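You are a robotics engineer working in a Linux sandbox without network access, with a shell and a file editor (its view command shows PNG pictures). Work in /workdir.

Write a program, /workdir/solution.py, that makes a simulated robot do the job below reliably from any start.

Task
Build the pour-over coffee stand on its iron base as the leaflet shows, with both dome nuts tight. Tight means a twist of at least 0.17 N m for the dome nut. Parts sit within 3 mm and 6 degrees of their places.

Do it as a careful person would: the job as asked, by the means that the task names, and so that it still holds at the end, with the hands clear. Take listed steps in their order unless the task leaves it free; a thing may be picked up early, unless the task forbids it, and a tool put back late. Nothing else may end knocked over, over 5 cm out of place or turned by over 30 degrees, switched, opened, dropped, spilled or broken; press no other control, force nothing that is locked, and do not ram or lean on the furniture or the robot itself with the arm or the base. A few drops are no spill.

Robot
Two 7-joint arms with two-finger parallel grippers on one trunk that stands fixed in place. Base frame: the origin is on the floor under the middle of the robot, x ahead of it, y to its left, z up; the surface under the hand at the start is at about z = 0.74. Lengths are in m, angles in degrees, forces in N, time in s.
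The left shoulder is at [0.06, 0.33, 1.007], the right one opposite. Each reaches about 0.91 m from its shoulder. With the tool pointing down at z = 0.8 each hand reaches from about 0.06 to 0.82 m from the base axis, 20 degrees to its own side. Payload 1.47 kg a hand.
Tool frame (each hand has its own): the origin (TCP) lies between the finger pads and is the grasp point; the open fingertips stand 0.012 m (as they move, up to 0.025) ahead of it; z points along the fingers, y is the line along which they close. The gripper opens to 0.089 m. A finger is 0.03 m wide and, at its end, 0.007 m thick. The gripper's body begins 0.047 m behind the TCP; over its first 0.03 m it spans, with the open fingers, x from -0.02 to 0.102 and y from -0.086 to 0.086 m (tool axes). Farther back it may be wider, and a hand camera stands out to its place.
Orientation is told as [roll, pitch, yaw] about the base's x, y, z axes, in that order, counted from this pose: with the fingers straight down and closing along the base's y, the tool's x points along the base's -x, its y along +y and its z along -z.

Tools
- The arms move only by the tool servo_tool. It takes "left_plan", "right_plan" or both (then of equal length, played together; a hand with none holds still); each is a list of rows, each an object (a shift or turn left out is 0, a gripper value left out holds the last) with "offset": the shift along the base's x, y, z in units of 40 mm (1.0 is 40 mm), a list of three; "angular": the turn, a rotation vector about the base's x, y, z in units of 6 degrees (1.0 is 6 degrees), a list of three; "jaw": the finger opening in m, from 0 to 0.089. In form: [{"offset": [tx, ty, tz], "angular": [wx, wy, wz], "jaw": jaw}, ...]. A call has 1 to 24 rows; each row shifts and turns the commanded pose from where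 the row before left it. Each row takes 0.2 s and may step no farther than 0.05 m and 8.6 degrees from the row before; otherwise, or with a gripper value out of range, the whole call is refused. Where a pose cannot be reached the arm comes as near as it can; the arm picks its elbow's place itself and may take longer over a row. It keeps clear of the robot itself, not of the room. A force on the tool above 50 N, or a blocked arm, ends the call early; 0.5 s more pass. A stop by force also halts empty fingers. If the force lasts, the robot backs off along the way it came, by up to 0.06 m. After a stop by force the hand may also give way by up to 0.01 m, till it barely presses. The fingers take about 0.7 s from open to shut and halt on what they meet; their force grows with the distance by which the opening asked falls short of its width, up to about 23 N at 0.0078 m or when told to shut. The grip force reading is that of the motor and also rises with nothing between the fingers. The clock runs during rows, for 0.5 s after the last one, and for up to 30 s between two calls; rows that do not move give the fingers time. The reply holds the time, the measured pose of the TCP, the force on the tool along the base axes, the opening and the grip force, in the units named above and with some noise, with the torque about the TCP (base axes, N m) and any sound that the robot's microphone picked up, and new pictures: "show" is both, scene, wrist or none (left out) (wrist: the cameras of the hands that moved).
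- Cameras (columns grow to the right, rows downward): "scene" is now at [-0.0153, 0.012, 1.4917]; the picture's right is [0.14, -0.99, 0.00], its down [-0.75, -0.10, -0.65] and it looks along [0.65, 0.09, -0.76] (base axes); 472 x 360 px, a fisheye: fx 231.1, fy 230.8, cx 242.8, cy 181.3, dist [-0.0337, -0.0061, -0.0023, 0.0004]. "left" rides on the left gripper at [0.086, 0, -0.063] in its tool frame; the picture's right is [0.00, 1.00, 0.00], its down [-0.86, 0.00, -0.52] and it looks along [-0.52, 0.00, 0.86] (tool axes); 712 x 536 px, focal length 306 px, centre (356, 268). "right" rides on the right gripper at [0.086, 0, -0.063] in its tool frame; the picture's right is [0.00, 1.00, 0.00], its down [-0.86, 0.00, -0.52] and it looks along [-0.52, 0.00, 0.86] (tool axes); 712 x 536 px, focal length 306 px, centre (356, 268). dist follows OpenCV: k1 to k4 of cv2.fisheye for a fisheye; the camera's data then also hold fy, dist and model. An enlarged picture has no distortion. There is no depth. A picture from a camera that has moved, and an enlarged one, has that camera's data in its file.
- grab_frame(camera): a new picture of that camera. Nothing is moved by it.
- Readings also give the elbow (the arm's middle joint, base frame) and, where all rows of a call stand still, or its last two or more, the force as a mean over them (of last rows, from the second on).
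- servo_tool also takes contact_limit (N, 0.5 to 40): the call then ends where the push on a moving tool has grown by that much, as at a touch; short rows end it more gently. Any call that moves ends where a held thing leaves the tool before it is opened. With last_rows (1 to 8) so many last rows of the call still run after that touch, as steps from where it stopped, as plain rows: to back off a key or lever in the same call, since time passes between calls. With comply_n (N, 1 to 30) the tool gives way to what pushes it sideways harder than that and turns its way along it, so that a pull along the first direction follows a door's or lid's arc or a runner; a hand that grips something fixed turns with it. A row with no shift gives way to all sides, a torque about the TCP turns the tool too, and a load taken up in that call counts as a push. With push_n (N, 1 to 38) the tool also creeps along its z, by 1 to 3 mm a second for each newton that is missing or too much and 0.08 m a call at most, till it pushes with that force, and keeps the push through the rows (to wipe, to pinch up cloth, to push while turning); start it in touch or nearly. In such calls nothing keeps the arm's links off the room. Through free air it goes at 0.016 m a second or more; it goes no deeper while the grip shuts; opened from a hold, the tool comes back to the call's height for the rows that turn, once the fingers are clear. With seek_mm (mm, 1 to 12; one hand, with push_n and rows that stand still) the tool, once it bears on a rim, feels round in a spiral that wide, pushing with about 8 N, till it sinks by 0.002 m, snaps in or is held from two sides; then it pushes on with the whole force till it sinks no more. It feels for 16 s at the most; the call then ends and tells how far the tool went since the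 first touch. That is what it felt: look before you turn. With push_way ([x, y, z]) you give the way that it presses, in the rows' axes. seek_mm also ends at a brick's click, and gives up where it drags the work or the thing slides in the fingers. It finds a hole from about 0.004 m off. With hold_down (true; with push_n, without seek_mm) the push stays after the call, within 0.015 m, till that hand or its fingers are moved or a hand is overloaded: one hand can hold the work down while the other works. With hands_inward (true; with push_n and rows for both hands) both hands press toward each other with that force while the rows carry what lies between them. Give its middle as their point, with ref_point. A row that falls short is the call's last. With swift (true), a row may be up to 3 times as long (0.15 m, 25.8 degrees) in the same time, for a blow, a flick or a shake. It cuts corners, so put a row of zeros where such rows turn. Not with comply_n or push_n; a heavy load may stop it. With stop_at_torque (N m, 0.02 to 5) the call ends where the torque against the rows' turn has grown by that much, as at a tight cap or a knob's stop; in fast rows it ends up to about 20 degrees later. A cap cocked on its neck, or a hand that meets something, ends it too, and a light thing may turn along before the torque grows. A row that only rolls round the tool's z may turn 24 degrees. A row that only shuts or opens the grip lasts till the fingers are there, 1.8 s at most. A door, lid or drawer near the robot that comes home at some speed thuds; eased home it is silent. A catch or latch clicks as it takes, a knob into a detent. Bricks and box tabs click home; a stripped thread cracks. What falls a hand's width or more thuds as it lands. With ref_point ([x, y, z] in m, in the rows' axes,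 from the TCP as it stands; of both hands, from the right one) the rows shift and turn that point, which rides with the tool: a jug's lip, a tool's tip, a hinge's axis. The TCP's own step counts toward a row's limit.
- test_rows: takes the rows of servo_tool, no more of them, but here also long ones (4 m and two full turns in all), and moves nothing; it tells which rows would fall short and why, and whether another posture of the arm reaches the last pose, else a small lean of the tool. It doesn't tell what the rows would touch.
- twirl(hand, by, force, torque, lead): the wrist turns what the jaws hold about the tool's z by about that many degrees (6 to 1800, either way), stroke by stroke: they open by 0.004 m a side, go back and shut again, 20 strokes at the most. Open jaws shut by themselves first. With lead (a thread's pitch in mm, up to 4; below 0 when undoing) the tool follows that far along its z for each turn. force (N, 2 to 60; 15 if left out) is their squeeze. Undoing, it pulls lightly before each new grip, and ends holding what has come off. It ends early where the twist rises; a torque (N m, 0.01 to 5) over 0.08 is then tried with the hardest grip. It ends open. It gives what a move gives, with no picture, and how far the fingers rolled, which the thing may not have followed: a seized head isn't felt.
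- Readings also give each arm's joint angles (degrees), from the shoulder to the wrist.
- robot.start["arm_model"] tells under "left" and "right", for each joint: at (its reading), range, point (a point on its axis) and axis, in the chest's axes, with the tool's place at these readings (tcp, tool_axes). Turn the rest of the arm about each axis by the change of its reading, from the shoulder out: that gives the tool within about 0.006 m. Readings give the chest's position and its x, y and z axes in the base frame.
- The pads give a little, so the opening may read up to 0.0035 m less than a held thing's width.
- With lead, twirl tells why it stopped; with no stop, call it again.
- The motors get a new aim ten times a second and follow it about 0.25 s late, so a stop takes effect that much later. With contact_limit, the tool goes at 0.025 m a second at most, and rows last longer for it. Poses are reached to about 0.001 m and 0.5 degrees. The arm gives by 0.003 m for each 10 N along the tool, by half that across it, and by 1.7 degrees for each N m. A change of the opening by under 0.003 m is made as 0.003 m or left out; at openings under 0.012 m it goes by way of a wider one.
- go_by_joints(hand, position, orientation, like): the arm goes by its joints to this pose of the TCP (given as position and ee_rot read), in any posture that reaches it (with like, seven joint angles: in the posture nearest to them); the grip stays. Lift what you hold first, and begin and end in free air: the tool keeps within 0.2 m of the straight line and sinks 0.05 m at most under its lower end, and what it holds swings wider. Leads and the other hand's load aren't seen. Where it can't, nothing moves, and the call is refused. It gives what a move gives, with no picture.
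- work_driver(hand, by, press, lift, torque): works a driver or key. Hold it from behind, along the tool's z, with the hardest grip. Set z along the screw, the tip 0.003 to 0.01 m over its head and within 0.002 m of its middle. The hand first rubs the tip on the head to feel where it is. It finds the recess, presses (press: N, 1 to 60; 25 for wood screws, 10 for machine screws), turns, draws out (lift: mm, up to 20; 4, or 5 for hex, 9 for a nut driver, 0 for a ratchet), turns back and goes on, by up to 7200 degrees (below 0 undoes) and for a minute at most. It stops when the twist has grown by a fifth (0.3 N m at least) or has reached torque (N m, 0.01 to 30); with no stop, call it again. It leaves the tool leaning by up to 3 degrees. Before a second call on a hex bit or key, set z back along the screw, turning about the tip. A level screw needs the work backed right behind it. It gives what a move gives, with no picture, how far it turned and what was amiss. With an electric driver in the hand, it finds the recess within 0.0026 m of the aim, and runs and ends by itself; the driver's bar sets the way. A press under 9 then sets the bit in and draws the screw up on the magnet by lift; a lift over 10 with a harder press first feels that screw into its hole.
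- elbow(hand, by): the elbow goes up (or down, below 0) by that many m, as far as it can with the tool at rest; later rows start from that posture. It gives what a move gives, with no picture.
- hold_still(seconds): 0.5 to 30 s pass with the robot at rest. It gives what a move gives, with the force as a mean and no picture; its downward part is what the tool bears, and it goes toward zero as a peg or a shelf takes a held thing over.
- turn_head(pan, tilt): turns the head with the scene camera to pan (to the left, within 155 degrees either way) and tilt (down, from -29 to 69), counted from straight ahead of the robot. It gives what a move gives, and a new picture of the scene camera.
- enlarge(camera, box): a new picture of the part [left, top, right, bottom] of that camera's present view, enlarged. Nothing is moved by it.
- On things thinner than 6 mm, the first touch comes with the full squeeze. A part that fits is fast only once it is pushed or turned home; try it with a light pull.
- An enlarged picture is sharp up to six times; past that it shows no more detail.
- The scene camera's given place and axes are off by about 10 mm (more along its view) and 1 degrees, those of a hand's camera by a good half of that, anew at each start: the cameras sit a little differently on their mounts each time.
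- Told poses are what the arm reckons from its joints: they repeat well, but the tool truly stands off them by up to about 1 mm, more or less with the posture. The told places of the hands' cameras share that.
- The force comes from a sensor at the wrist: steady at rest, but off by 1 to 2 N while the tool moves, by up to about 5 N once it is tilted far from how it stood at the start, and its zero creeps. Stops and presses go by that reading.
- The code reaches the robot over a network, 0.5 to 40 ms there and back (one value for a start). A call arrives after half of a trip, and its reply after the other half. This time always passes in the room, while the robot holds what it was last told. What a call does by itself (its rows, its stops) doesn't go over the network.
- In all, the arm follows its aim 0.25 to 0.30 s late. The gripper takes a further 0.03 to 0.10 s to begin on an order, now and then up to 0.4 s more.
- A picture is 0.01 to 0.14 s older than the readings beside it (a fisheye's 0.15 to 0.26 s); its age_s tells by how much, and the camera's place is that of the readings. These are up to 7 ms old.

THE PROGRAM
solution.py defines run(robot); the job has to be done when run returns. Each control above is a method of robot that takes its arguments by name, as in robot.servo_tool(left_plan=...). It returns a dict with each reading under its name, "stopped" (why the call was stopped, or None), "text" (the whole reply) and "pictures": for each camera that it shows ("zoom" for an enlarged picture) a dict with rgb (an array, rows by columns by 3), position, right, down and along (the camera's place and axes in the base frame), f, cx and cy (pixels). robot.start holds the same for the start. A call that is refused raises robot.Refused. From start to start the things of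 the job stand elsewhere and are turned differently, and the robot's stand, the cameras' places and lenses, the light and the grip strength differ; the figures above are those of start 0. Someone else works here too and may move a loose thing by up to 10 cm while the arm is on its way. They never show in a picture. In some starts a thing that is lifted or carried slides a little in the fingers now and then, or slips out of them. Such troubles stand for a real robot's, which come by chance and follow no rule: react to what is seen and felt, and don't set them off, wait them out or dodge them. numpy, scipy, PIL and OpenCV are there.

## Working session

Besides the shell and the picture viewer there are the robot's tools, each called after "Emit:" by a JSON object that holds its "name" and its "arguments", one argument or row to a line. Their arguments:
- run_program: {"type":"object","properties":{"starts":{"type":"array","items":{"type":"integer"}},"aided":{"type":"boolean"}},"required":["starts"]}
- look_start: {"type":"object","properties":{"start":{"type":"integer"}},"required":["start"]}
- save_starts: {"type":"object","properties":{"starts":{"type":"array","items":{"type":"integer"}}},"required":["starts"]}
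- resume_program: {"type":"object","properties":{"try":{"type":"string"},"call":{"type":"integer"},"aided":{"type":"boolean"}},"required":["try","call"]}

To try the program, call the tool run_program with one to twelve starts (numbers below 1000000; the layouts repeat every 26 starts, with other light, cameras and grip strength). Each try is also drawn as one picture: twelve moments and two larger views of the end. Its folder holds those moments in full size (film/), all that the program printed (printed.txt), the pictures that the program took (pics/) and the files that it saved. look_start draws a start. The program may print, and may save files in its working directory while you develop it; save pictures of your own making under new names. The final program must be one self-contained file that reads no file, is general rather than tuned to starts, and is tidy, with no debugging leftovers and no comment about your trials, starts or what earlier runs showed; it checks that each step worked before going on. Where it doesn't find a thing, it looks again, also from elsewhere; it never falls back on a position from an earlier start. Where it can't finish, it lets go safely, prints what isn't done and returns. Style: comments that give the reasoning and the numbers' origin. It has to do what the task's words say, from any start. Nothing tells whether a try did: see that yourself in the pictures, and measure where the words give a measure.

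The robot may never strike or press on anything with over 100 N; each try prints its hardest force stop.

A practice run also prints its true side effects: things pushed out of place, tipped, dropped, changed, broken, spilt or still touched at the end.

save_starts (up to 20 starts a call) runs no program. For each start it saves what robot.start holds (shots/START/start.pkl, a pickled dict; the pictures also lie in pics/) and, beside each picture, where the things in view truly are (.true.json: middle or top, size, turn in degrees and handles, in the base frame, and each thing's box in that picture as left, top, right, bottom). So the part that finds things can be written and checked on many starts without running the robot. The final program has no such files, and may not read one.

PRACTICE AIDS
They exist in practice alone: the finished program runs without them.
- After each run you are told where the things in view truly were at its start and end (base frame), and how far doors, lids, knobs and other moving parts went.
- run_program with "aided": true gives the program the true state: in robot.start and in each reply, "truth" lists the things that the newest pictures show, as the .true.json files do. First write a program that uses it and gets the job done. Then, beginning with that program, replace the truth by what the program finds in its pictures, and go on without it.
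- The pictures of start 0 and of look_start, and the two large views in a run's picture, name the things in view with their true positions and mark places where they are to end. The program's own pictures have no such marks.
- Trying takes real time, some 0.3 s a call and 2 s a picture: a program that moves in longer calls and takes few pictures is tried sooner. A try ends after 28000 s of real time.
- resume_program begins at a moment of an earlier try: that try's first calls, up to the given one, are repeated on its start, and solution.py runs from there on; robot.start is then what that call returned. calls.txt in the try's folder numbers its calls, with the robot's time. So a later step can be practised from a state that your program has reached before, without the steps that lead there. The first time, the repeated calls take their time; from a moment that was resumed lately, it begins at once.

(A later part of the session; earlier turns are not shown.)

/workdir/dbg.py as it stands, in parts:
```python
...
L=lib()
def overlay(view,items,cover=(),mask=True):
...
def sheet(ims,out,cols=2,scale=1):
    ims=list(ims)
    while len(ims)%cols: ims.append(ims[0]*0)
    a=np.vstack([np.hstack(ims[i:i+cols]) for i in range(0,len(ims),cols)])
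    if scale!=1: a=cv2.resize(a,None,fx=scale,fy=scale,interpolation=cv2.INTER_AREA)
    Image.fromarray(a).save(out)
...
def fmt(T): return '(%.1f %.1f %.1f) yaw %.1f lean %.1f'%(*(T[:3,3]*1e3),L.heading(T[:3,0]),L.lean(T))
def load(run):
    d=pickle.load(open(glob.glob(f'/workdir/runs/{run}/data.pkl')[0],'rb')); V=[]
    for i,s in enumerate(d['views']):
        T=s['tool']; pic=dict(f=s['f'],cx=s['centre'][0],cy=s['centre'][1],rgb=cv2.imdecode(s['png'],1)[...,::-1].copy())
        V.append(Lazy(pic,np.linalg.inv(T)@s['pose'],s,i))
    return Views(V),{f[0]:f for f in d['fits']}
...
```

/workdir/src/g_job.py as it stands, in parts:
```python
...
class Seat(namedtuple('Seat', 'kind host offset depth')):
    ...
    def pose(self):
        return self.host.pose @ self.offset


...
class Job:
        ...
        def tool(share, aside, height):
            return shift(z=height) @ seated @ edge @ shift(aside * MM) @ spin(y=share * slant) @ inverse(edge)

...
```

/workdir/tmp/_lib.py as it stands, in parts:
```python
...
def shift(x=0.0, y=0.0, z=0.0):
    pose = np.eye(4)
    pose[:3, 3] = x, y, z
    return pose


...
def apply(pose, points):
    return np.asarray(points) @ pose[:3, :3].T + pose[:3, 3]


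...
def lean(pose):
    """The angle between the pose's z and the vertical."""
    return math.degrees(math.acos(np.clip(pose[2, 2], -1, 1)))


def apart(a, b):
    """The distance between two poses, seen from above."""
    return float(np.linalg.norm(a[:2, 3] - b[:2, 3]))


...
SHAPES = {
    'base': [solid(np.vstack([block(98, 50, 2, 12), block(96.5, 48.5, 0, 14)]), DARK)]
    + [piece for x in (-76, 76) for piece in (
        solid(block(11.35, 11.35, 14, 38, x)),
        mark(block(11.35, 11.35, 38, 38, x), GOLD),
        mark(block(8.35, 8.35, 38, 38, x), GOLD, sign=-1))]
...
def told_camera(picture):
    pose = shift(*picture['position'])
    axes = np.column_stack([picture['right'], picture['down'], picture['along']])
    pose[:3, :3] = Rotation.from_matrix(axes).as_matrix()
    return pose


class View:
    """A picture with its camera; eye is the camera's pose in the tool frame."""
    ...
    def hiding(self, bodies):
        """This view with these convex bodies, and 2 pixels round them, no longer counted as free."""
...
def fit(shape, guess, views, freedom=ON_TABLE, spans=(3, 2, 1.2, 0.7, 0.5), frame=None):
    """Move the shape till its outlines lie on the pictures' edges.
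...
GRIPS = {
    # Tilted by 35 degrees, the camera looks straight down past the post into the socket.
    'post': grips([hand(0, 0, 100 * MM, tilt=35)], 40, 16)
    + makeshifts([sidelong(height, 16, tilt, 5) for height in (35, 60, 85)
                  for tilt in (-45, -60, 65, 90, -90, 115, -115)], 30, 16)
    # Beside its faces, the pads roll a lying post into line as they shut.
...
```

Emit:
{"name": "run_program", "arguments": {
  "starts": [183109],
  "aided": true
}}

```text
start 183109: the program ran to its end; ended at 270 s after 193 calls; force stops 0; side effects: po nut1 is still touched; picture: runs/054_start183109/film.png
truly, at the start (base frame, m): iron stand base middle [0.659, -0.037, 0.759], turned -95.0 degrees; walnut post middle [0.778, 0.051, 0.814], turned -94.0 degrees; walnut post middle [0.774, -0.009, 0.814], turned -94.0 degrees; glass beaker middle [0.63, 0.198, 0.786], turned 29.0 degrees; brass bridge middle [0.521, -0.021, 0.758], turned -100.0 degrees; teal dripper middle [0.597, -0.234, 0.773], turned -171.0 degrees; mesh filter middle [0.756, -0.209, 0.772], turned -84.0 degrees; dome nut middle [0.497, 0.24, 0.75], turned -30.0 degrees; dome nut middle [0.39, 0.062, 0.75], turned -130.0 degrees; crank grip middle [0.565, -0.338, 0.758], turned -90.0 degrees; crank nut middle [0.645, -0.328, 0.749], turned -90.0 degrees; mill crank middle [0.565, -0.441, 0.751], turned -90.0 degrees; crank spacer middle [0.645, -0.385, 0.744], turned -90.0 degrees; grind setting ring middle [0.645, -0.45, 0.75], turned -90.0 degrees; spoked bearing ring middle [0.725, -0.348, 0.75], turned -90.0 degrees; bridge rest middle [0.521, -0.021, 0.747], turned -100.0 degrees
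truly, at the end (base frame, m): iron stand base middle [0.659, -0.037, 0.759], turned -95.0 degrees; walnut post middle [0.665, 0.04, 0.82], turned -95.0 degrees; walnut post middle [0.653, -0.112, 0.82], turned -96.0 degrees; glass beaker middle [0.659, -0.036, 0.8], turned -22.0 degrees; brass bridge middle [0.66, -0.036, 0.87], turned -95.0 degrees; teal dripper middle [0.597, -0.234, 0.773], turned -171.0 degrees; mesh filter middle [0.756, -0.209, 0.772], turned -84.0 degrees; dome nut middle [0.497, 0.24, 0.75], turned -30.0 degrees; dome nut middle [0.653, -0.112, 0.89], turned -153.0 degrees; bridge rest middle [0.521, -0.021, 0.747], turned -100.0 degrees; post holder middle [0.776, 0.021, 0.756], turned -94.0 degrees; crank nut middle [0.645, -0.328, 0.749], turned -90.0 degrees; leaflet middle [0.922, -0.037, 0.873], turned -91.0 degrees; crank grip middle [0.565, -0.338, 0.758], turned -90.0 degrees; spoked bearing ring middle [0.725, -0.348, 0.75], turned -90.0 degrees; crank spacer middle [0.645, -0.385, 0.744], turned -90.0 degrees
truly, parts that move: brown carton back bottom flap turns from 90 (shut) to 0 (open) degrees: 0 at the start, 0 to 0 on the way, 0 at the end; brown carton right bottom flap turns from 90 (shut) to 0 (open) degrees: -0 at the start, -0 to -0 on the way, -0 at the end; brown carton front bottom flap turns from 90 (shut) to 0 (open) degrees: 0 at the start, 0 to 0 on the way, 0 at the end; brown carton back wall turns from 90 (shut) to 0 (open) degrees: 178 at the start, 178 to 178 on the way, 178 at the end; brown carton left bottom flap turns from 90 (shut) to 0 (open) degrees: 0 at the start, 0 to 0 on the way, 0 at the end; brown carton right wall turns from 90 (shut) to 0 (open) degrees: 2 at the start, 2 to 2 on the way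, 2 at the end; brown carton right top flap turns from 90 (shut) to 0 (open) degrees: -0 at the start, -0 to -0 on the way, -0 at the end; brown carton back top flap turns from 90 (shut) to 0 (open) degrees: 0 at the start, 0 to 0 on the way, 0 at the end
```

```bash
cd /workdir && cp final_v6.py solution.py; sed -n '/STEP 5/,$p' runs/054_start183109/log.txt | grep -E "PLAN|measure_grip|GRIP|locate/see|  left|ENGAGED|TROUBLE" | cut -c1-170 | head -40; grep -E "SITS bridge|inspect bridge" runs/054_start183109/log.txt | cut -c1-170
```

```text
PLAN nut right 10.1 grip 0 45 300 (390.5 62.1 740.0) yaw 0.8 lean 0.0 
  fit#122 locate/see nut v[45, 46] sup 0.72 n 193 moved [-0.6  0.3  1.1] (389.9 62.4 741.1) yaw 46.1 lean 0.0
  fit#123 locate/see nut v[45, 46] sup 0.70 n 195 moved [-0.7  1.3  1. ] (389.8 62.3 741.0) yaw 47.5 lean 0.0
  fit#126 put/measure_grip nut v[48, 49] sup 0.98 n 82 moved [-1.1  0.2 -0.9] (629.7 -122.0 898.6) yaw 25.6 lean 1.5
  GRIP [-0.2 -0.6  0.9] [ 0.1 -1.5 -0. ]
  fit#127 locate/see bridge v[48, 49] sup 0.98 n 370 moved [-0.4 -0.2  0.3] (659.3 -35.7 865.1) yaw 85.2 lean 0.0
  fit#128 locate/see bridge v[48, 49] sup 0.98 n 371 moved [-0.4 -0.2  0.3] (659.3 -35.7 865.0) yaw 85.2 lean 0.0
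  left True True 6.83 [ 1.18 -0.38]
ENGAGED (653.2 -111.5 879.8) yaw 25.6 lean 0.1 seat (653.0 -111.5 873.1) yaw 85.2 lean 0.0
  fit#94 fit_part/inspect bridge v[42, 43] sup 0.98 n 431 moved [0.  0.6 0.6] (659.7 -35.5 865.4) yaw 85.2 lean 0.8
  SITS bridge 0.98 431 (0.6 0.0 0.6) yaw -0.0 lean 0.8
```

```bash
cd /workdir && cat > tmp/o8.py <<'E'
import sys; sys.path.insert(0,'/workdir')
from dbg import *
import os
L.D=lambda *a:None; L._fmt=fmt
st=pickle.load(open('runs/054_start183109/data.pkl','rb'))['states'][-1]
a=st['arms'][1]; told=np.array(a['told_eye']); eye=np.array(a['eye'])
print('eye corr',fmt(np.linalg.inv(told)@eye))
bridge=next(np.array(p) for k,p in st['things'] if k=='bridge'); print('bridge',fmt(bridge))
d='runs/053_start183109/pics/'
names=sorted((f[:-4] for f in os.listdir(d) if f.endswith('.png')),key=lambda s:int(s.split('_')[0]))
def view(n,op=0.0241):
    j=json.load(open(d+n+'.json')); j['rgb']=np.array(Image.open(d+n+'.png').convert('RGB'))
    return L.View(j,L.told_camera(j)@np.linalg.inv(told),eye,op)
pairs=[(p,q) for p,q in zip(names,names[1:]) if q.endswith('zoom') and p.endswith('right') and int(p.split('_')[0])>195]
nominal=np.linalg.inv(L.GRIPS['nut'][0].tool)
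if __name__=='__main__':
  ims=[]
  for p in pairs[:17]:
    vs=[view(n) for n in p]; tool=vs[0].tool
    if not 0.9<tool[2,3]<0.95 or tool[0,3]<0.6: print(p[0],'other',np.round(tool[:3,3]*1e3)); continue
    s=L.fit(L.SHAPES['nut'],tool@nominal,vs,L.IN_HAND,frame=tool)
    hv=[v.hiding([L.apply(s.pose,pc.corners) for pc in L.SHAPES['nut']]) for v in vs]
    b=L.fit(L.SHAPES['bridge'],bridge,hv,L.KNOWN)
    seat=min((b.pose@L.shift(x,0,L.BRIDGE_THICK) for x in(.076,-.076)),key=lambda T:L.apart(T,tool))
    print(p[0],'tool',fmt(tool)[:-10],'| nut',np.round((np.linalg.inv(tool)@s.pose-nominal)[:3,3]*1e3,1),'lean %.1f sup %.2f'%(L.lean(s.pose),s.support),'| seat',np.round(seat[:3,3]*1e3,1),round(b.support,2))
    if len(ims)<6 and p in pairs[1:3]+pairs[7:9]+pairs[13:15]: ims.append(overlay(vs[1],[('nut',s.pose),('bridge',b.pose)]))
  sheet(ims,'tmp/a.png',3,0.7)
E
python3 tmp/o8.py
```

```text
eye corr (-5.0 0.6 -18.0) yaw -0.0 lean 1.0
bridge (659.7 -35.5 864.8) yaw 85.2 lean 0.0
201_right other [ 570.  -21. 1020.]
208_right other [390.  62. 800.]
220_right tool (628.6 -121.1 926.9) yaw 25.3  | nut [-1.5 -0.   1.3] lean 2.5 sup 0.97 | seat [ 651.6 -110.9  872.9] 0.99
242_right other [ 570.  -20. 1020.]
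547_right other [ 552. -206.  849.]
568_right other [ 659. -127. 1020.]
572_right other [ 570.  -22. 1020.]
579_right other [ 728. -258.  849.]
601_right other [ 659. -125. 1020.]
605_right other [ 571.  -20. 1020.]
```

View /workdir/tmp/a.png

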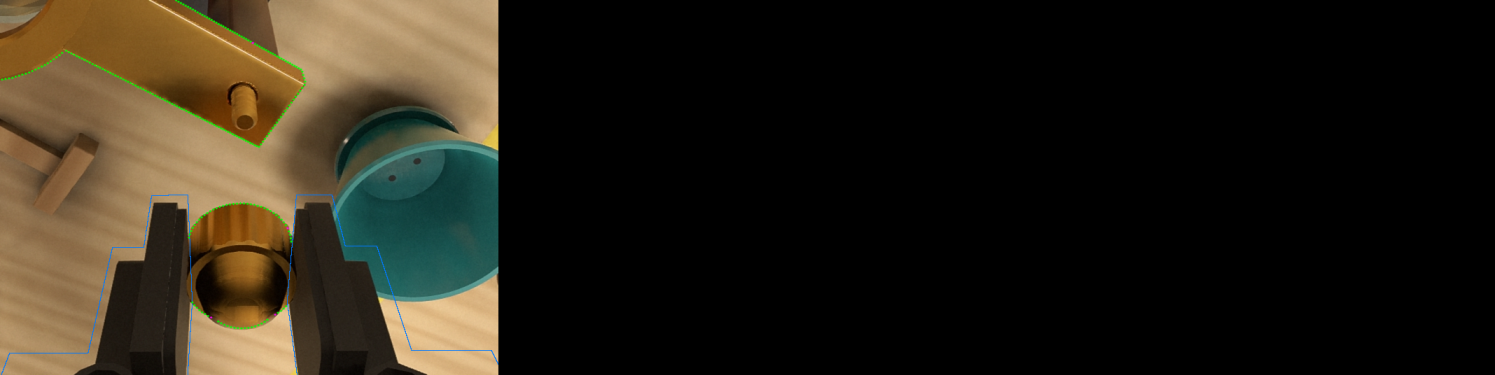

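```bash
cd /workdir && cmp solution.py final_v6.py && echo same && ls && cat tmp/o8.py && ls runs/053_start183109 && sed -n 1,80p runs/053_start183109/printed.txt
```

```text
same
__pycache__
ba.py
build.sh
dbg.py
dev0.py
final_v1.py
final_v2.py
final_v3.py
final_v4.py
final_v5.py
final_v6.py
geo.py
lg.sh
mont.py
ov.sh
pics
resume.sh
runs
shots
solution.py
src
src_bak_0140
src_bak_0425
src_bak_0630
src_bak_0830
src_bak_1100
start0
tmp
tw.sh
import sys; sys.path.insert(0,'/workdir')
from dbg import *
import os
L.D=lambda *a:None; L._fmt=fmt
st=pickle.load(open('runs/054_start183109/data.pkl','rb'))['states'][-1]
a=st['arms'][1]; told=np.array(a['told_eye']); eye=np.array(a['eye'])
print('eye corr',fmt(np.linalg.inv(told)@eye))
bridge=next(np.array(p) for k,p in st['things'] if k=='bridge'); print('bridge',fmt(bridge))
d='runs/053_start183109/pics/'
names=sorted((f[:-4] for f in os.listdir(d) if f.endswith('.png')),key=lambda s:int(s.split('_')[0]))
def view(n,op=0.0241):
    j=json.load(open(d+n+'.json')); j['rgb']=np.array(Image.open(d+n+'.png').convert('RGB'))
    return L.View(j,L.told_camera(j)@np.linalg.inv(told),eye,op)
pairs=[(p,q) for p,q in zip(names,names[1:]) if q.endswith('zoom') and p.endswith('right') and int(p.split('_')[0])>195]
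nominal=np.linalg.inv(L.GRIPS['nut'][0].tool)
if __name__=='__main__':
  ims=[]
  for p in pairs[:17]:
    vs=[view(n) for n in p]; tool=vs[0].tool
    if not 0.9<tool[2,3]<0.95 or tool[0,3]<0.6: print(p[0],'other',np.round(tool[:3,3]*1e3)); continue
    s=L.fit(L.SHAPES['nut'],tool@nominal,vs,L.IN_HAND,frame=tool)
    hv=[v.hiding([L.apply(s.pose,pc.corners) for pc in L.SHAPES['nut']]) for v in vs]
    b=L.fit(L.SHAPES['bridge'],bridge,hv,L.KNOWN)
    seat=min((b.pose@L.shift(x,0,L.BRIDGE_THICK) for x in(.076,-.076)),key=lambda T:L.apart(T,tool))
    print(p[0],'tool',fmt(tool)[:-10],'| nut',np.round((np.linalg.inv(tool)@s.pose-nominal)[:3,3]*1e3,1),'lean %.1f sup %.2f'%(L.lean(s.pose),s.support),'| seat',np.round(seat[:3,3]*1e3,1),round(b.support,2))
    if len(ims)<6 and p in pairs[1:3]+pairs[7:9]+pairs[13:15]: ims.append(overlay(vs[1],[('nut',s.pose),('bridge',b.pose)]))
  sheet(ims,'tmp/a.png',3,0.7)
calls.txt
film
film.png
pics
printed.txt
solution.py
Fitting the nut: the nut does not go into its place.
Fitting the nut: the nut does not go into its place.
The stand is built.
```

```bash
cd /workdir && ls src && wc -l src/* && cat dbg.py | head -80
```

```text
a_head.py
b_shapes.py
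c_vision.py
d_arm.py
e_find.py
f_plan.py
g_job.py
z_dev.py
   81 src/a_head.py
  151 src/b_shapes.py
  291 src/c_vision.py
  181 src/d_arm.py
  213 src/e_find.py
  153 src/f_plan.py
  567 src/g_job.py
   77 src/z_dev.py
 1714 total
import numpy as np,cv2,pickle,json,glob,sys
from PIL import Image
def lib(*parts):
    import types
    m=types.ModuleType('lib'); src=''.join(open(f).read() for f in sorted(glob.glob('/workdir/src/[a-y]_*.py')))
    sys.modules['lib']=m; open('/workdir/tmp/_lib.py','w').write(src); exec(compile(src,'/workdir/tmp/_lib.py','exec'),m.__dict__); return m
L=lib()
def overlay(view,items,cover=(),mask=True):
    im=view.rgb.copy()
    if mask:
        m=view.hiding(cover).free; e=cv2.morphologyEx(m,cv2.MORPH_GRADIENT,np.ones((2,2),np.uint8))>0; im[e]=(0,120,255)
    for shape,T in items:
        shape=L.SHAPES[shape] if isinstance(shape,str) else shape
        ln=L.outline(shape,T,view,view.hiding(cover).free,5)
        if not len(ln.points): continue
        sc=view.scale(ln.points); off,seen=L.nearest_edges(view,ln,np.maximum(0.0005*sc,2.))
        ok=seen&(abs(off)<1.5*np.hypot(0.7,0.0002*sc))
        for u,o in zip(view.project(ln.points),ok): cv2.circle(im,tuple(((u-0.5)*8).astype(int)),7,(0,255,0) if o else (255,0,255),-1,cv2.LINE_AA,3)
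    return im
def sheet(ims,out,cols=2,scale=1):
    ims=list(ims)
    while len(ims)%cols: ims.append(ims[0]*0)
    a=np.vstack([np.hstack(ims[i:i+cols]) for i in range(0,len(ims),cols)])
    if scale!=1: a=cv2.resize(a,None,fx=scale,fy=scale,interpolation=cv2.INTER_AREA)
    Image.fromarray(a).save(out)
def oldviews(run,start,hand):
    out=[]
    for p in pickle.load(open(f'runs/{run}_start{start}/shots.pkl','rb')):
        if p['hand']==hand:
            T=np.eye(4);T[:3,3],T[:3,:3]=p['pose']; out.append(L.View(p,None,T,p['jaw']))
    return out
NAMES={'iron stand base':'base','walnut post':'post','glass beaker':'beaker','brass bridge':'bridge','teal dripper':'dripper','mesh filter':'filter','dome nut':'nut'}
def truth(s):
    d={}
    for c in ('scene','left','right'):
        for t in json.load(open(f'/workdir/shots/{s%26}/pics/000_{c}.true.json'))['things']:
            if t['name'] in NAMES: d[(t['name'],tuple(t['centre']))]=(NAMES[t['name']],L.shift(*t['centre'][:2],t['foot_top_z'][0])@L.spin(z=t['yaw']))
    return list(d.values())
def fmt(T): return '(%.1f %.1f %.1f) yaw %.1f lean %.1f'%(*(T[:3,3]*1e3),L.heading(T[:3,0]),L.lean(T))
def load(run):
    d=pickle.load(open(glob.glob(f'/workdir/runs/{run}/data.pkl')[0],'rb')); V=[]
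    for i,s in enumerate(d['views']):
        T=s['tool']; pic=dict(f=s['f'],cx=s['centre'][0],cy=s['centre'][1],rgb=cv2.imdecode(s['png'],1)[...,::-1].copy())
        V.append(Lazy(pic,np.linalg.inv(T)@s['pose'],s,i))
    return Views(V),{f[0]:f for f in d['fits']}
class Lazy:
    def __init__(s,pic,M,d,i): s.a=(pic,M,d,i); s.v=None
    def get(s):
        if s.v is None:
            pic,M,d,i=s.a; s.v=L.View(pic,d['tool'],M,d['opening']); s.v.side=d['side']; s.v.id=i
        return s.v
class Views:
    def __init__(s,V): s.V=V
    def __len__(s): return len(s.V)
    def __getitem__(s,i): return [v.get() for v in s.V[i]] if isinstance(i,slice) else s.V[i].get()
def fitview(V,f,j):
    import copy
    v=copy.copy(V[f[4][j]]); fr=f[6].get('free')
    if fr is not None: v.free=np.unpackbits(fr[j])[:v.free.size].reshape(v.free.shape)
    return v
if __name__=='__main__':
    # dbg.py RUN scale cols items...   item: fN (fit N, all its views), fN:k (its k-th view) or vN (view)
    V,F=load(sys.argv[1]); ims=[]
    for it in sys.argv[4:]:
        if it[0]=='v': ims.append(V[int(it[1:])].rgb.copy()); cv2.putText(ims[-1],it,(5,20),0,0.7,(255,255,255),2)
        else:
            n,name,sh,g,ids,a,k,T=F[int(it[1:].split(':')[0])]
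            ks=[int(it.split(':')[1])] if ':' in it else range(min(3,len(ids)))
            for j in ks:
                v=fitview(V,F[n],j)
                ims.append(overlay(v,[(name if sh is None else [L.Piece(*p) for p in sh],T)])); cv2.putText(ims[-1],it+' v%d'%ids[j],(5,20),0,0.7,(255,255,255),2)
    sheet(ims,'/workdir/tmp/a.png',int(sys.argv[3]),float(sys.argv[2]))
```

```bash
cd /workdir && cat src/g_job.py
```

```text
# ---------------------------------------------------------------- the job

class Seat(namedtuple('Seat', 'kind host offset depth')):
    """Where a part goes: its pose on the host, and how far above that the two can first touch."""

    def pose(self):
        return self.host.pose @ self.offset


HIGH = 1.02  # a hand at this height passes over the finished stand (0.94) with its camera
# The reach of a foot that goes into a hole, from its middle toward the diagonal.
FOOT = {'post': 11.3 * MM, 'beaker': 30 * MM, 'dripper': 24.5 * MM}
CONES = 'dripper', 'filter'


def socket(kind, pose):
    """For a post in its seat, the socket round it, whose edges are easily taken for the post's."""
    return [apply(pose, block(13, 13, 0, 24))] if kind == 'post' else []


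class Job:
    def __init__(self, robot):
        self.mishaps = Trouble, robot.Refused
        self.arms = [Arm(robot, side) for side in ('left', 'right')]
        self.parts, self.fixtures, self.stand = [], [], []
        self.area, self.first_views = TABLE_AREA, []
        self.held = self.in_hand = None  # the part in the fingers, and its pose in the tool frame
        self.grip, self.failed = None, Counter()  # the last grip used, and how often each has failed

    def of_kind(self, kind):
        return [part for part in self.parts if part.kind == kind]

    def loose(self):
        return [part for part in self.parts if part not in self.stand]

    def others(self, *things):
        return [thing for thing in self.parts + self.fixtures if thing not in things]

    # ------------------------------------------------------------ finding everything

    def look_round(self):
        """Survey the table with both hands, from other places too if need be."""
        right = self.arms[1]
        right.swing(station(right, PARK))
        for nudge in NUDGES:
            try:
                return self.find_parts([survey(arm, nudge) for arm in self.arms])
            except Trouble as trouble:
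                print(f'Looking round: {trouble}.')
        raise Trouble('the parts were not all found')

    def find_parts(self, own_views):
        """Find every part in the two hands' pictures, and from them what stands round about."""
        views, table = own_views[0] + own_views[1], self.arm.table
        parts, area = [], TABLE_AREA
        for kind, facts in KINDS.items():
            found = sightings(kind, views, table, area, parts)[:facts.count]
            if sum(seen.support > facts.support for seen in found) < facts.count:
                raise Trouble(f'a {kind} is missing')
            parts += [Thing(kind, seen.pose) for seen in found]
            if kind == 'base':
                base = parts[0]
                area = own_area(views, table, base)
                # Each arm is off in height by its own millimetre or two.
                for arm, own in zip(self.arms, own_views):
                    arm.table = fit(base.shape, base.pose, own, UPRIGHT).pose[2, 3]
        self.parts, self.stand, self.area = parts, [base], area
        self.first_views = self.without(self.loose(), views)
        a, b = [post.pose[:3, 3] for post in self.of_kind('post')]
        _, back, low, high = area
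        self.fixtures = [
            Thing('holder', shift(*(a + b)[:2] / 2, table) @ spin(z=heading(a - b))),
            Thing('rest', shift(z=-KINDS['bridge'].foot) @ self.of_kind('bridge')[0].pose),
            Thing('leaflet', shift(back, 0, table)),
            Thing('neighbour', shift(0.6, low, table) @ spin(z=-90)),
            Thing('neighbour', shift(0.6, high, table) @ spin(z=90))]

    @staticmethod
    def without(parts, views):
        return [view.hiding([body for part in parts for body in part.bodies()]) for view in views]

    def look_again(self, seat):
        """Find the base and all loose parts anew; go on looking from elsewhere while one is missing."""
        views, missing = [], [self.stand[0]] + self.loose()
        for nudge, beyond in zip(NUDGES, (0.08, 0.2, 0.2)):
            for arm in sorted(self.arms, key=lambda arm: arm is not self.arm):
                self.use(arm)
                for place in SURVEY[1:]:
                    self.fly(station(arm, place, nudge))
                    arm.set_jaw(OPEN)
                    views.append(arm.look())
            for part in list(missing):
                seen = self.see(part, watching(views, part.corners()))
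                if seen.support > 0.7 and seen.count > 60:
                    self.update(part, seen.pose)
                    missing.remove(part)
            for part in list(missing):
                known = [other for other in self.parts if other not in missing and other.kind != 'base']
                hints = [part.pose] + [shift(z=5 * MM) @ seat.pose()] * (part.kind == seat.kind)
                # All but the flat parts can roll over the tape.
                area = self.area + np.array([0, 0, -beyond, beyond]) * (KINDS[part.kind].lying is not None)
                merit, pose = search(part, hints, self.without(known, views), self.first_views, self.arm.table, area)
                D('FOUND', part.kind, _fmt(pose), round(merit, 2), 'was', _fmt(part.pose))
                if merit > 0.45:
                    self.update(part, pose)
                    missing.remove(part)
            if not missing:
                return
        raise Lost(f'the {missing[0].kind} is nowhere to be seen')

    # ------------------------------------------------------------ moving about

    def use(self, arm):
        """Work with this arm from now on; the other one makes way."""
        if arm is not self.arm:
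            self.fly(station(self.arm, PARK))
            for thing in self.others():
                thing.pose = shift(z=arm.table - self.arm.table) @ thing.pose
            self.arm = arm

    def fly(self, goal):
        """Take the empty hand over everything to a high pose, with the arm in a fresh posture."""
        arm = self.arm
        if arm.aim[2, 3] < HIGH - MM:
            arm.go(arm.leaned(shift(z=HIGH - arm.aim[2, 3]) @ arm.aim), rest=0)
        arm.swing(arm.leaned(shift(z=max(0, HIGH - goal[2, 3])) @ goal, 15 * MM))

    def travel(self, goal):
        """Carry the held part up, across and down, in separate calls so that no corner is cut."""
        arm = self.arm
        arm.go(arm.leaned(LIFT @ arm.aim), step=0.01)
        points = np.vstack([hand_points(self.grip.opening, self.grip.width), filled(self.held.bodies(self.in_hand))])
        across = way_across(arm, goal, points, self.others(self.held))
        if across[0][2, 3] > arm.aim[2, 3] + MM:
            arm.go(across[0], rest=0)
        arm.go(*across[1:], rest=0)
        arm.go(arm.leaned(goal))

    def clear_of(self, part, tool):
        """The tool pose drawn back and raised till the whole hand is 15 mm over the part."""
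        lowest = apply(tool @ BACK, hand_points(self.grip.opening, self.grip.width))[:, 2].min()
        return self.arm.leaned(shift(z=max(0, part.corners()[:, 2].max() + 15 * MM - lowest)) @ tool @ BACK)

    # ------------------------------------------------------------ measuring

    def unhidden(self, thing, views):
        """The views without the parts that stand in front of the thing."""
        middle, clear = thing.corners().mean(0), []
        for view in views:
            eye = view.pose[:3, 3]
            bodies = [body for other in self.parts if other not in (thing, self.held) for body in other.bodies()
                      if np.linalg.norm(body.mean(0) - eye) < np.linalg.norm(middle - eye)
                      and body[:, 2].max() > thing.pose[2, 3] + 10 * MM]
            if self.held not in (None, thing):
                bodies += self.held.bodies(view.tool @ self.in_hand)
            clear.append(view.hiding(bodies))
        return clear

    def see(self, thing, views):
        """Fit a standing thing within a few millimetres of where it is expected.

        A view that shows only parallel edges fits as well anywhere along them. So the fit stays
        by the expected pose, unless one farther off explains clearly more.
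        """
        views = self.unhidden(thing, views)
        _, other = scan(thing.shape, [thing.pose], views, 4 * MM, MM)[0]
        kept, slid = fit(thing.shape, thing.pose, views, KNOWN), fit(thing.shape, other, views, NEAR)
        D('  SEE', thing.kind, 'kept %.2f' % kept.support, np.round((kept.pose - thing.pose)[:3, 3] * 1e3, 1), 'slid %.2f' % slid.support, np.round((slid.pose - thing.pose)[:3, 3] * 1e3, 1), slid.count)
        return slid if slid.support > kept.support + 0.04 else kept

    def locate(self, thing, views):
        """Bring a standing thing's pose up to date."""
        seen = self.see(thing, views)
        if seen.support < 0.4:
            raise Trouble(f'the {thing.kind} is not where it was')
        self.update(thing, seen.pose)

    def update(self, thing, pose):
        """What has been built moves as one."""
        change = pose @ inverse(thing.pose)
        for moved in self.stand if thing in self.stand else [thing]:
            moved.pose = change @ moved.pose

    def expect(self, parts, view):
        """Make sure that no part is gone from a place which the view shows well."""
        for part in parts:
            seen = self.see(part, [view])
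            if seen.count > 60 and seen.support < 0.35:
                raise Trouble(f'the {part.kind} is not where it was')

    def measure_grip(self, views, background=()):
        """See how the held part sits in the fingers, leaving out bodies behind it that would mislead.

        Returns whether it was seen clearly.
        """
        part, tool = self.held, views[0].tool
        if part.kind == 'post':
            # The pads' edges are easily taken for its sides, so 0.5 mm more is left out along them.
            # With one side hidden, its depth follows only from the fact that the pads centre it.
            background = [*background, *(apply(tool, b) for b in finger_blocks(self.arm.opening - MM))]
            foot, axis = self.in_hand[:3, 3], self.in_hand[:3, 2]
            self.in_hand = shift(y=((foot @ axis) * axis - foot)[1]) @ self.in_hand
        part.pose = tool @ self.in_hand
        if not self.holding():
            raise Trouble(f'the {part.kind} is no longer in the fingers')
        views = [view.hiding(background) for view in views]
        # The bridge's ring can also roll between the pads.
        freedom, rolls = (IN_HAND[:5] + (5,), range(-20, 21, 2)) if part.kind == 'bridge' else (IN_HAND, [0])
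        seen = fit(part.shape, part.pose, views, freedom, frame=tool)
        if seen.support < 0.75:  # it may have slid farther than a fit reaches
            guesses = [tool @ spin(y=angle) @ self.in_hand @ spin(z=roll)
                       for angle in range(-24, 25, 2) for roll in rolls]
            for _, guess in scan(part.shape, guesses, views, 10 * MM, MM, tool[:3, ::2].T)[:3]:
                other = fit(part.shape, guess, views, freedom, frame=tool)
                if other.support > seen.support + 0.1 and other.count > 0.5 * seen.count:
                    seen = other
        if seen.support < 0.4:
            return False
        D('  GRIP', np.round((inverse(tool) @ seen.pose @ inverse(self.in_hand))[:3, 3] * 1e3, 1), np.round(turn_between(self.in_hand, inverse(tool) @ seen.pose), 1))
        part.pose, self.in_hand = seen.pose, inverse(tool) @ seen.pose
        return True

    def inspect(self, part, seat):
        """See that the part sits in its seat, and note just where.

        A slantwise look shows heights and leans, but is a millimetre unsure along its own way. So
        the cones, which have the most play, get a second look from the side. The limits are the
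        task's 3 mm and 6 degrees, less 1 mm sideways and 1 degree for this measurement's own error.
        """
        arm, base, views = self.arm, self.stand[0], []
        yaws, freedom = ((90, -170), LOOSE) if part.kind in CONES else ((-170,), IN_SEAT)
        part.pose = seat.pose() @ spin(z=heading((inverse(seat.pose()) @ part.pose)[:3, 0]))
        for yaw in yaws:
            self.fly(shift(*base.pose[:2, 3]) @ spin(z=yaw * arm.sign) @ hand(0.09, 0, HIGH))
            arm.set_jaw(OPEN)
            views += [arm.look(), arm.look(part.corners())]
        on_base = inverse(base.pose) @ part.pose
        self.locate(base, views[::2])
        part.pose = base.pose @ on_base
        views = [view.hiding(socket(part.kind, part.pose)) for view in self.unhidden(part, views)]
        seen = fit(part.shape, part.pose, views, freedom)
        off = inverse(part.pose) @ seen.pose
        D('  SITS', part.kind, round(seen.support, 2), seen.count, _fmt(off))
        close = np.linalg.norm(off[:3, 3]) < 3 * MM and apart(seen.pose, part.pose) < 2 * MM and lean(off) < 5
        if seen.support < 0.4:
            raise Trouble(f'the {part.kind} is not seen in its place')
        if not close:
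            part.pose = seen.pose
            raise Askew(f'the {part.kind} does not sit right')
        part.pose = part.pose @ shift(*off[:2, 3])

    # ------------------------------------------------------------ taking and setting down

    def take(self, part, plan, wary):
        """Grip a part. If wary, see first that no loose part has been moved."""
        arm, self.grip = plan.arm, plan.grip
        self.use(arm)
        part.pose = part.pose @ spin(z=plan.pick_turn)
        self.fly(self.clear_of(part, part.pose @ plan.grip.tool))
        if wary:
            arm.settle()
            self.expect(self.loose(), arm.look())
        arm.go(self.clear_of(part, part.pose @ plan.grip.tool), jaw=plan.grip.opening)
        views = [arm.look(), arm.look(part.corners())]
        # Only so close a look tells which way up a nut is. One that is high up sits on its stud.
        if part.kind == 'nut' and part.pose[2, 3] < arm.table + POST_WOOD:
            seen = tumbled(part, self.unhidden(part, views))
            D('  TUMBLED', round(seen.support, 2), _fmt(seen.pose))
            if seen.support > max(0.6, self.see(part, views).support + 0.15):
                part.pose = seen.pose
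                raise Askew('the nut does not rest as it seemed from afar')
        self.locate(part, views)
        tool = part.pose @ plan.grip.tool
        arm.go(self.clear_of(part, tool), rest=0)
        touched = arm.feel(tool @ BACK, 5 * MM) or arm.feel(tool, 5 * MM)
        # Within the last 3 mm, the tips have only met what the part rests on.
        if np.linalg.norm((arm.pose - tool)[:3, 3]) > (3 if touched else 5) * MM:
            raise Trouble(f'the fingers did not get all the way to the {part.kind}')
        if touched:
            arm.rise(1.5 * MM)
        seen = self.see(part, [arm.look()])
        if seen.support < 0.35 or apart(seen.pose, part.pose) > 4 * MM:
            raise Trouble(f'the {part.kind} is not between the fingers')
        arm.set_jaw(0)
        self.held, self.in_hand = part, inverse(arm.pose) @ part.pose
< truncated lines 289-296 >
...f.arm.opening < self.grip.width + 5 * MM

    def tool_for(self, pose, plan):
        """The tool pose that brings the held part to the pose, turned about as planned."""
        period = KINDS[self.held.kind].period
        turn = heading((spin(z=plan.put_turn) @ plan.grip.tool @ self.in_hand)[:3, 0])
        turn -= wrap(turn, period) if period else 0
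        return pose @ spin(z=turn) @ inverse(self.in_hand)

    def edge_in(self, seated, depth, attempt):
        """Start the held part's foot into its hole edge first. Returns whether it met the rim.

        A socket leaves 0.35 mm a side, less than the arm's error, and a foot that is dragged over
        the rim turns the part in the fingers. Leaned toward a diagonal, so that this side is 5.5 mm
        lower, the foot dips into the hole from 3.5 mm aside. It is moved till it bears on the wall,
        let down along it and set upright.
        """
        arm, reach = self.arm, FOOT[self.held.kind]
        slant = math.degrees(math.asin(5.5 * MM / (2 * reach)))

        def tool(share, aside, height):
            return shift(z=height) @ seated @ edge @ shift(aside * MM) @ spin(y=share * slant) @ inverse(edge)

        def dip():
            return (arm.pose @ edge - seated @ edge)[2, 3] + 0.3 * MM

        # Each attempt goes on to the next diagonal toward which the arm can lean.
        for diagonal in range(attempt, attempt + 4):
            edge = self.in_hand @ spin(z=45 + 90 * diagonal) @ shift(reach)
            if arm.spare_reach(tool(1, 3.5, depth + 12 * MM)) > 5 * MM:
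                break
        arm.go(tool(1, -3.5, depth + 12 * MM), step=0.01, rest=0)
        if not arm.feel(tool(1, -3.5, depth - 14 * MM), 1.2 * MM, 3):
            return False
        arm.follow([tool(1, 2.1, dip())], 1.5 * MM, rest=1)
        arm.feel(tool(1, 2.1, dip() - 3.3 * MM), MM, 3)
        height = dip()
        D('  dip', round((height - depth) * 1e3, 1))
        # The part gives way in the fingers, so the push against the wall has to go on all the while.
        arm.follow([tool(share, 3.5 - 1.4 * share, height) for share in (0.85, 0.7, 0.55, 0.4, 0.2, 0)])
        if not arm.feel(tool(0, 2.1, height - 4 * MM), 1.5 * MM):
            arm.follow([tool(0, 0.7, height - 4 * MM)], rest=0)
        return True

    def put(self, seat, plan):
        """Bring the held part into its seat, by sight and then by feel."""
        arm, part = self.arm, self.held

        def goal(height):
            return arm.leaned(shift(z=height) @ self.tool_for(seat.pose(), plan))

        def still_to_go():
            return (arm.pose @ self.in_hand - seat.pose())[2, 3]

        # From a little behind, the camera sees the seat beside the part's foot. The long bridge
        # would hide the base's ends from there, so it is held off sideways, toward the robot.
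        way = wrap(heading(seat.pose()[:3, 1]), 180) if part.kind == 'bridge' else heading(goal(0)[:3, 0])
        behind = shift(*-25 * MM * spin(z=way)[:3, 0])
        self.travel(behind @ goal(seat.depth + 15 * MM))
        for attempt in range(5):
            views = [arm.look()]
            if part.kind in ('post', 'nut'):
                views.append(arm.look(np.vstack([apply(seat.pose(), block(15, 15, 0, 25)),
                                                 apply(arm.pose @ self.in_hand, block(15, 15, 0, 20))])))
            if not self.measure_grip(views, socket(part.kind, seat.pose())):
                raise Trouble(f'the {part.kind} is not seen clearly in the fingers')
            self.locate(seat.host, views)
            arm.go(goal(seat.depth + 15 * MM), step=0.01, rest=0)
            tight = part.kind == 'post' or (attempt and part.kind in FOOT)
            started = not tight or self.edge_in(goal(0), seat.depth, attempt)
            # A part that has missed stands a whole depth too high, and a nut meets its thread 7 mm up.
            # A filter that touches early has slid along its slanted wall, and thus sideways too.
            limit = {'nut': 10 * MM, 'filter': 3 * MM}.get(part.kind, min(0.65 * seat.depth, 7 * MM))
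            # A nut that grazes the stud's tip can still take on the thread as the hand runs on. The hand
            # then comes back to where it touched, with the post hanging on; only another push tells.
            for _ in range(4 if part.kind == 'nut' else 1):
                touched = started and arm.feel(shift(z=-10 * MM - still_to_go()) @ arm.aim, 1.5 * MM)
                D('  left', started, touched, round(still_to_go() * 1e3, 2), np.round((arm.pose - goal(0))[:2, 3] * 1e3, 2))
                if still_to_go() < limit:
                    break
            if touched and still_to_go() < limit:
                arm.settle()
                # Nothing centres a cone within its play. The arm moves in steps of about a
                # millimetre, so it is set right only if it has strayed by most of one.
                if part.kind in CONES and apart(arm.pose, goal(0)) > 0.7 * MM:
                    arm.follow([shift(*(goal(0) - arm.pose)[:2, 3]) @ arm.aim], rest=1)
                return
            arm.go(arm.leaned(shift(z=seat.depth + 15 * MM - still_to_go()) @ arm.aim), step=0.01, rest=0)
            arm.go(arm.leaned(behind @ goal(seat.depth + 15 * MM)), step=0.01)
        raise Trouble(f'the {part.kind} does not go into its place')

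    def set_aside(self, spot, plan):
        """Set the held part down in a pose on the table."""
        arm, part = self.arm, self.held
        self.travel(shift(z=25 * MM) @ self.tool_for(spot, plan))
        self.measure_grip([arm.look()])
        arm.go(shift(z=15 * MM) @ self.tool_for(spot, plan), step=0.01)
        arm.feel(shift(z=-10 * MM) @ self.tool_for(spot, plan), 1.5 * MM, 3)
        self.release()
        part.pose = shift(*(part.pose - spot)[:2, 3]) @ spot

    def screw(self, seat):
        """Run the nut down its M6 thread (1 mm a turn, six turns) and tighten it.

        The task wants 0.17 N m; 0.25 is asked for, since the wrist's torque reading is off by a few
        hundredths. The hand creeps by up to 0.5 mm a stroke and would ride off the knurl, so after
        every few strokes it is set back onto the stud's axis, with its tips 5 mm over the bridge.
        """
        arm = self.arm
        home = shift(*(arm.pose @ self.in_hand)[:2, 3], seat.pose()[2, 3]) @ tips_at(5, 24)
        for _ in range(10):
            stopped = arm.twirl(by=600, lead=1.0, torque=0.25)
            if stopped:
                break
            arm.go(arm.leaned(home @ spin(z=heading((inverse(home) @ arm.pose)[:3, 0]))), step=0.01)
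        if 'torque asked for' not in (stopped or ''):
            self.held = None
            arm.set_jaw(self.grip.opening)
            raise Trouble('the nut does not come tight')

    def release(self):
        """Open by 7 mm a side and draw back along the fingers, then rise clear."""
        arm, part = self.arm, self.held
        part.pose, self.held = arm.pose @ self.in_hand, None
        arm.set_jaw(min(self.grip.opening, arm.opening + 14 * MM))
        clear = self.clear_of(part, arm.aim)
        arm.go(arm.leaned(arm.aim @ BACK), step=0.01, rest=0)
        arm.go(clear, rest=0)

    # ------------------------------------------------------------ the steps

    def obstacles(self, part):
        """What a hand at the part has to keep clear of; not the neighbour's place if it lies in it."""
        return [thing for thing in self.others(part)
                if thing.kind != 'neighbour' or thing.gap(part.corners()) > 0]

    def relays(self, part, at_part, at_seat):
        """Poses on the table from which the part could go on: (merit, part, pose, plan to get there)."""
        def rated(pose, *stages):
            legs = [best_plan(start, end, self.failed) for start, end in zip(stages, stages[1:])]
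            merits = [leg.merit for leg in legs]
            # Each leg is a further chance of a mishap.
            return 0.8 * min(merits) + 0.2 * np.mean(merits) - 2 * MM * (len(legs) - 1), part, pose, legs[0]

        things, fallen = self.others(part), lean(part.pose) > 30
        # A nut is so short that the fingers which stand it up reach past its foot; it drops that far.
        drop = shift(z=8 * MM if fallen and part.kind == 'nut' else 0)
        for spot in free_spots(self.arms, part.pose, self.area, self.arm.table, things):
            at_spot = holds(self.arms, part.kind, drop @ spot, things)
            yield rated(spot, at_part, at_spot, at_seat)
            for side in lying(part.kind, 90) if fallen else []:
                at_side = holds(self.arms, part.kind, spot @ side, things)
                yield rated(spot @ side, at_part, at_side, at_spot, at_seat)

    def fetch(self, seat, wary):
        """Take a part for the seat, by way of free spots if no one grip can do it all."""
        parts = [part for part in self.loose() if part.kind == seat.kind]
        for stage in range(4):
            in_seat = [part for part in parts if apart(part.pose, seat.pose()) < 10 * MM]
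            at_seat = holds(self.arms, seat.kind, seat.pose(), self.others(seat.host, *in_seat), seat=True)
            at_part = {part: holds(self.arms, part.kind, part.pose, self.obstacles(part)) for part in parts}
            plans = {part: best_plan(at_part[part], at_seat, self.failed) for part in parts}
            part = max(parts, key=lambda part: plans[part].merit)
            plan, spot = plans[part], None
            if plan.merit < 2 * MM and stage < 3:
                relay = max((relay for part in parts for relay in self.relays(part, at_part[part], at_seat)),
                            key=lambda relay: relay[0])
                if relay[0] > plan.merit:
                    _, part, spot, plan = relay
            D('PLAN', seat.kind, plan.arm.side, round(plan.merit * 1e3, 1), 'grip', [g is plan.grip for g in GRIPS[seat.kind]].index(True), plan.pick_turn, plan.put_turn, _fmt(part.pose), 'relay ' + _fmt(spot) if spot is not None else '')
            # The hand's model is generous and the approach ends at a touch, so a tight plan is still tried.
            if plan.merit < -16 * MM:
                break
            table = self.arm.table
            self.take(part, plan, wary)
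            if spot is None:
                return part, plan
            self.set_aside(shift(z=self.arm.table - table) @ spot, plan)
        raise Trouble(f'no hand can get at the {seat.kind} and its place')

    def free_hand(self):
        """After a mishap, put a part that is still held on a free spot, or just draw back."""
        arm, part = self.arm, self.held
        if self.holding():
            grip, things = dataclasses.replace(self.grip, tool=inverse(self.in_hand)), self.others(part)
            spots = free_spots([arm], arm.pose, self.area, arm.table, things)
            poses = spots + [spot @ side for spot in spots for side in lying(part.kind, 90)]
            options = [(*best_turn(arm, part.kind, grip, pose, things), pose) for pose in poses]
            merit, turn, pose = max(options, key=lambda option: min(option[0], 0))
            self.set_aside(pose, Plan(merit, arm, grip, 0, turn))
        else:
            self.held = None
            arm.follow([arm.leaned(arm.aim @ BACK)], step=0.01, rest=0)

    def bring(self, seat, wary):
        """Get a part into the seat, and let go of it there."""
        for part in self.loose():
            off = inverse(seat.pose()) @ part.pose
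            if part.kind == seat.kind == 'nut' and apart(off, shift()) < 3 * MM and abs(off[2, 3]) < 12 * MM:
                # This one is on its stud already, so it must not be lifted.
                at_part = holds(self.arms, 'nut', part.pose, self.others(part, seat.host), seat=True)
                self.take(part, best_plan(at_part, at_part, self.failed), wary)
                break
        else:
            part, plan = self.fetch(seat, wary)
            self.put(seat, plan)
        if part.kind == 'nut':
            self.screw(seat)
        self.release()
        return part

    def fit_part(self, seat):
        """One of the leaflet's steps, with fresh starts after a mishap."""
        mishap = None
        for _ in range(15):
            try:
                if mishap and not isinstance(mishap, Askew):
                    self.free_hand()
                    self.look_again(seat)
                part = self.bring(seat, wary=not mishap)
                self.inspect(part, seat)
                self.stand.append(part)
                return part
            except self.mishaps as trouble:
                print(f'Fitting the {seat.kind}: {trouble}.')
                D('TROUBLE', trouble)
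                self.failed[self.arm, self.grip] += 1
                mishap = trouble
                if isinstance(mishap, Lost):
                    break
        raise Trouble(f'the {seat.kind} could not be fitted')

    def far_first(self, seats):
        """Seats for a pair of parts, so ordered that the second part is not carried past the first."""
        source = next(part for part in self.loose() if part.kind == seats[0].kind)
        return sorted(seats, key=lambda seat: -apart(seat.pose(), source.pose))

    def build(self):
        """The leaflet's steps in their order. The heights are those of the parts' shapes."""
        base, ends = self.stand[0], (SOCKET_X, -SOCKET_X)
        for seat in self.far_first([Seat('post', base, shift(x, 0, PLATE_TOP), SOCKET_TOP - PLATE_TOP) for x in ends]):
            self.fit_part(seat)
        self.fit_part(Seat('beaker', base, shift(z=PLATE_TOP), 6 * MM))
        bridge = self.fit_part(Seat('bridge', base, shift(z=PLATE_TOP + POST_WOOD), POST_TOP - POST_WOOD))
        for seat in self.far_first([Seat('nut', bridge, shift(x, 0, BRIDGE_THICK), 12 * MM) for x in ends]):
            self.fit_part(seat)
        dripper = self.fit_part(Seat('dripper', bridge, shift(z=-4 * MM), 12 * MM))
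        # The filter has 2 mm of play. It goes on the base's axis, or that would add to the dripper's play.
        x, y = (inverse(dripper.pose) @ base.pose)[:2, 3]
        self.fit_part(Seat('filter', dripper, shift(x, y, 16.5 * MM), 50 * MM))

    def finish(self):
        """Put down what is still held, take the hand away, and tell what is not done."""
        try:
            if self.held is not None:
                self.free_hand()
            self.fly(station(self.arm, PARK))
        except self.mishaps as trouble:
            print(f'Clearing away: {trouble}.')
        undone = Counter({kind: facts.count for kind, facts in KINDS.items() if kind != 'base'})
        undone -= Counter(part.kind for part in self.stand)
        print(f'Not in place: {", ".join(undone.elements())}.' if undone else 'The stand is built.')


def run(robot):
    job = Job(robot)
    try:
        job.look_round()
        job.build()
    except job.mishaps as trouble:
        print(f'Giving up: {trouble}.')
    job.finish()
```

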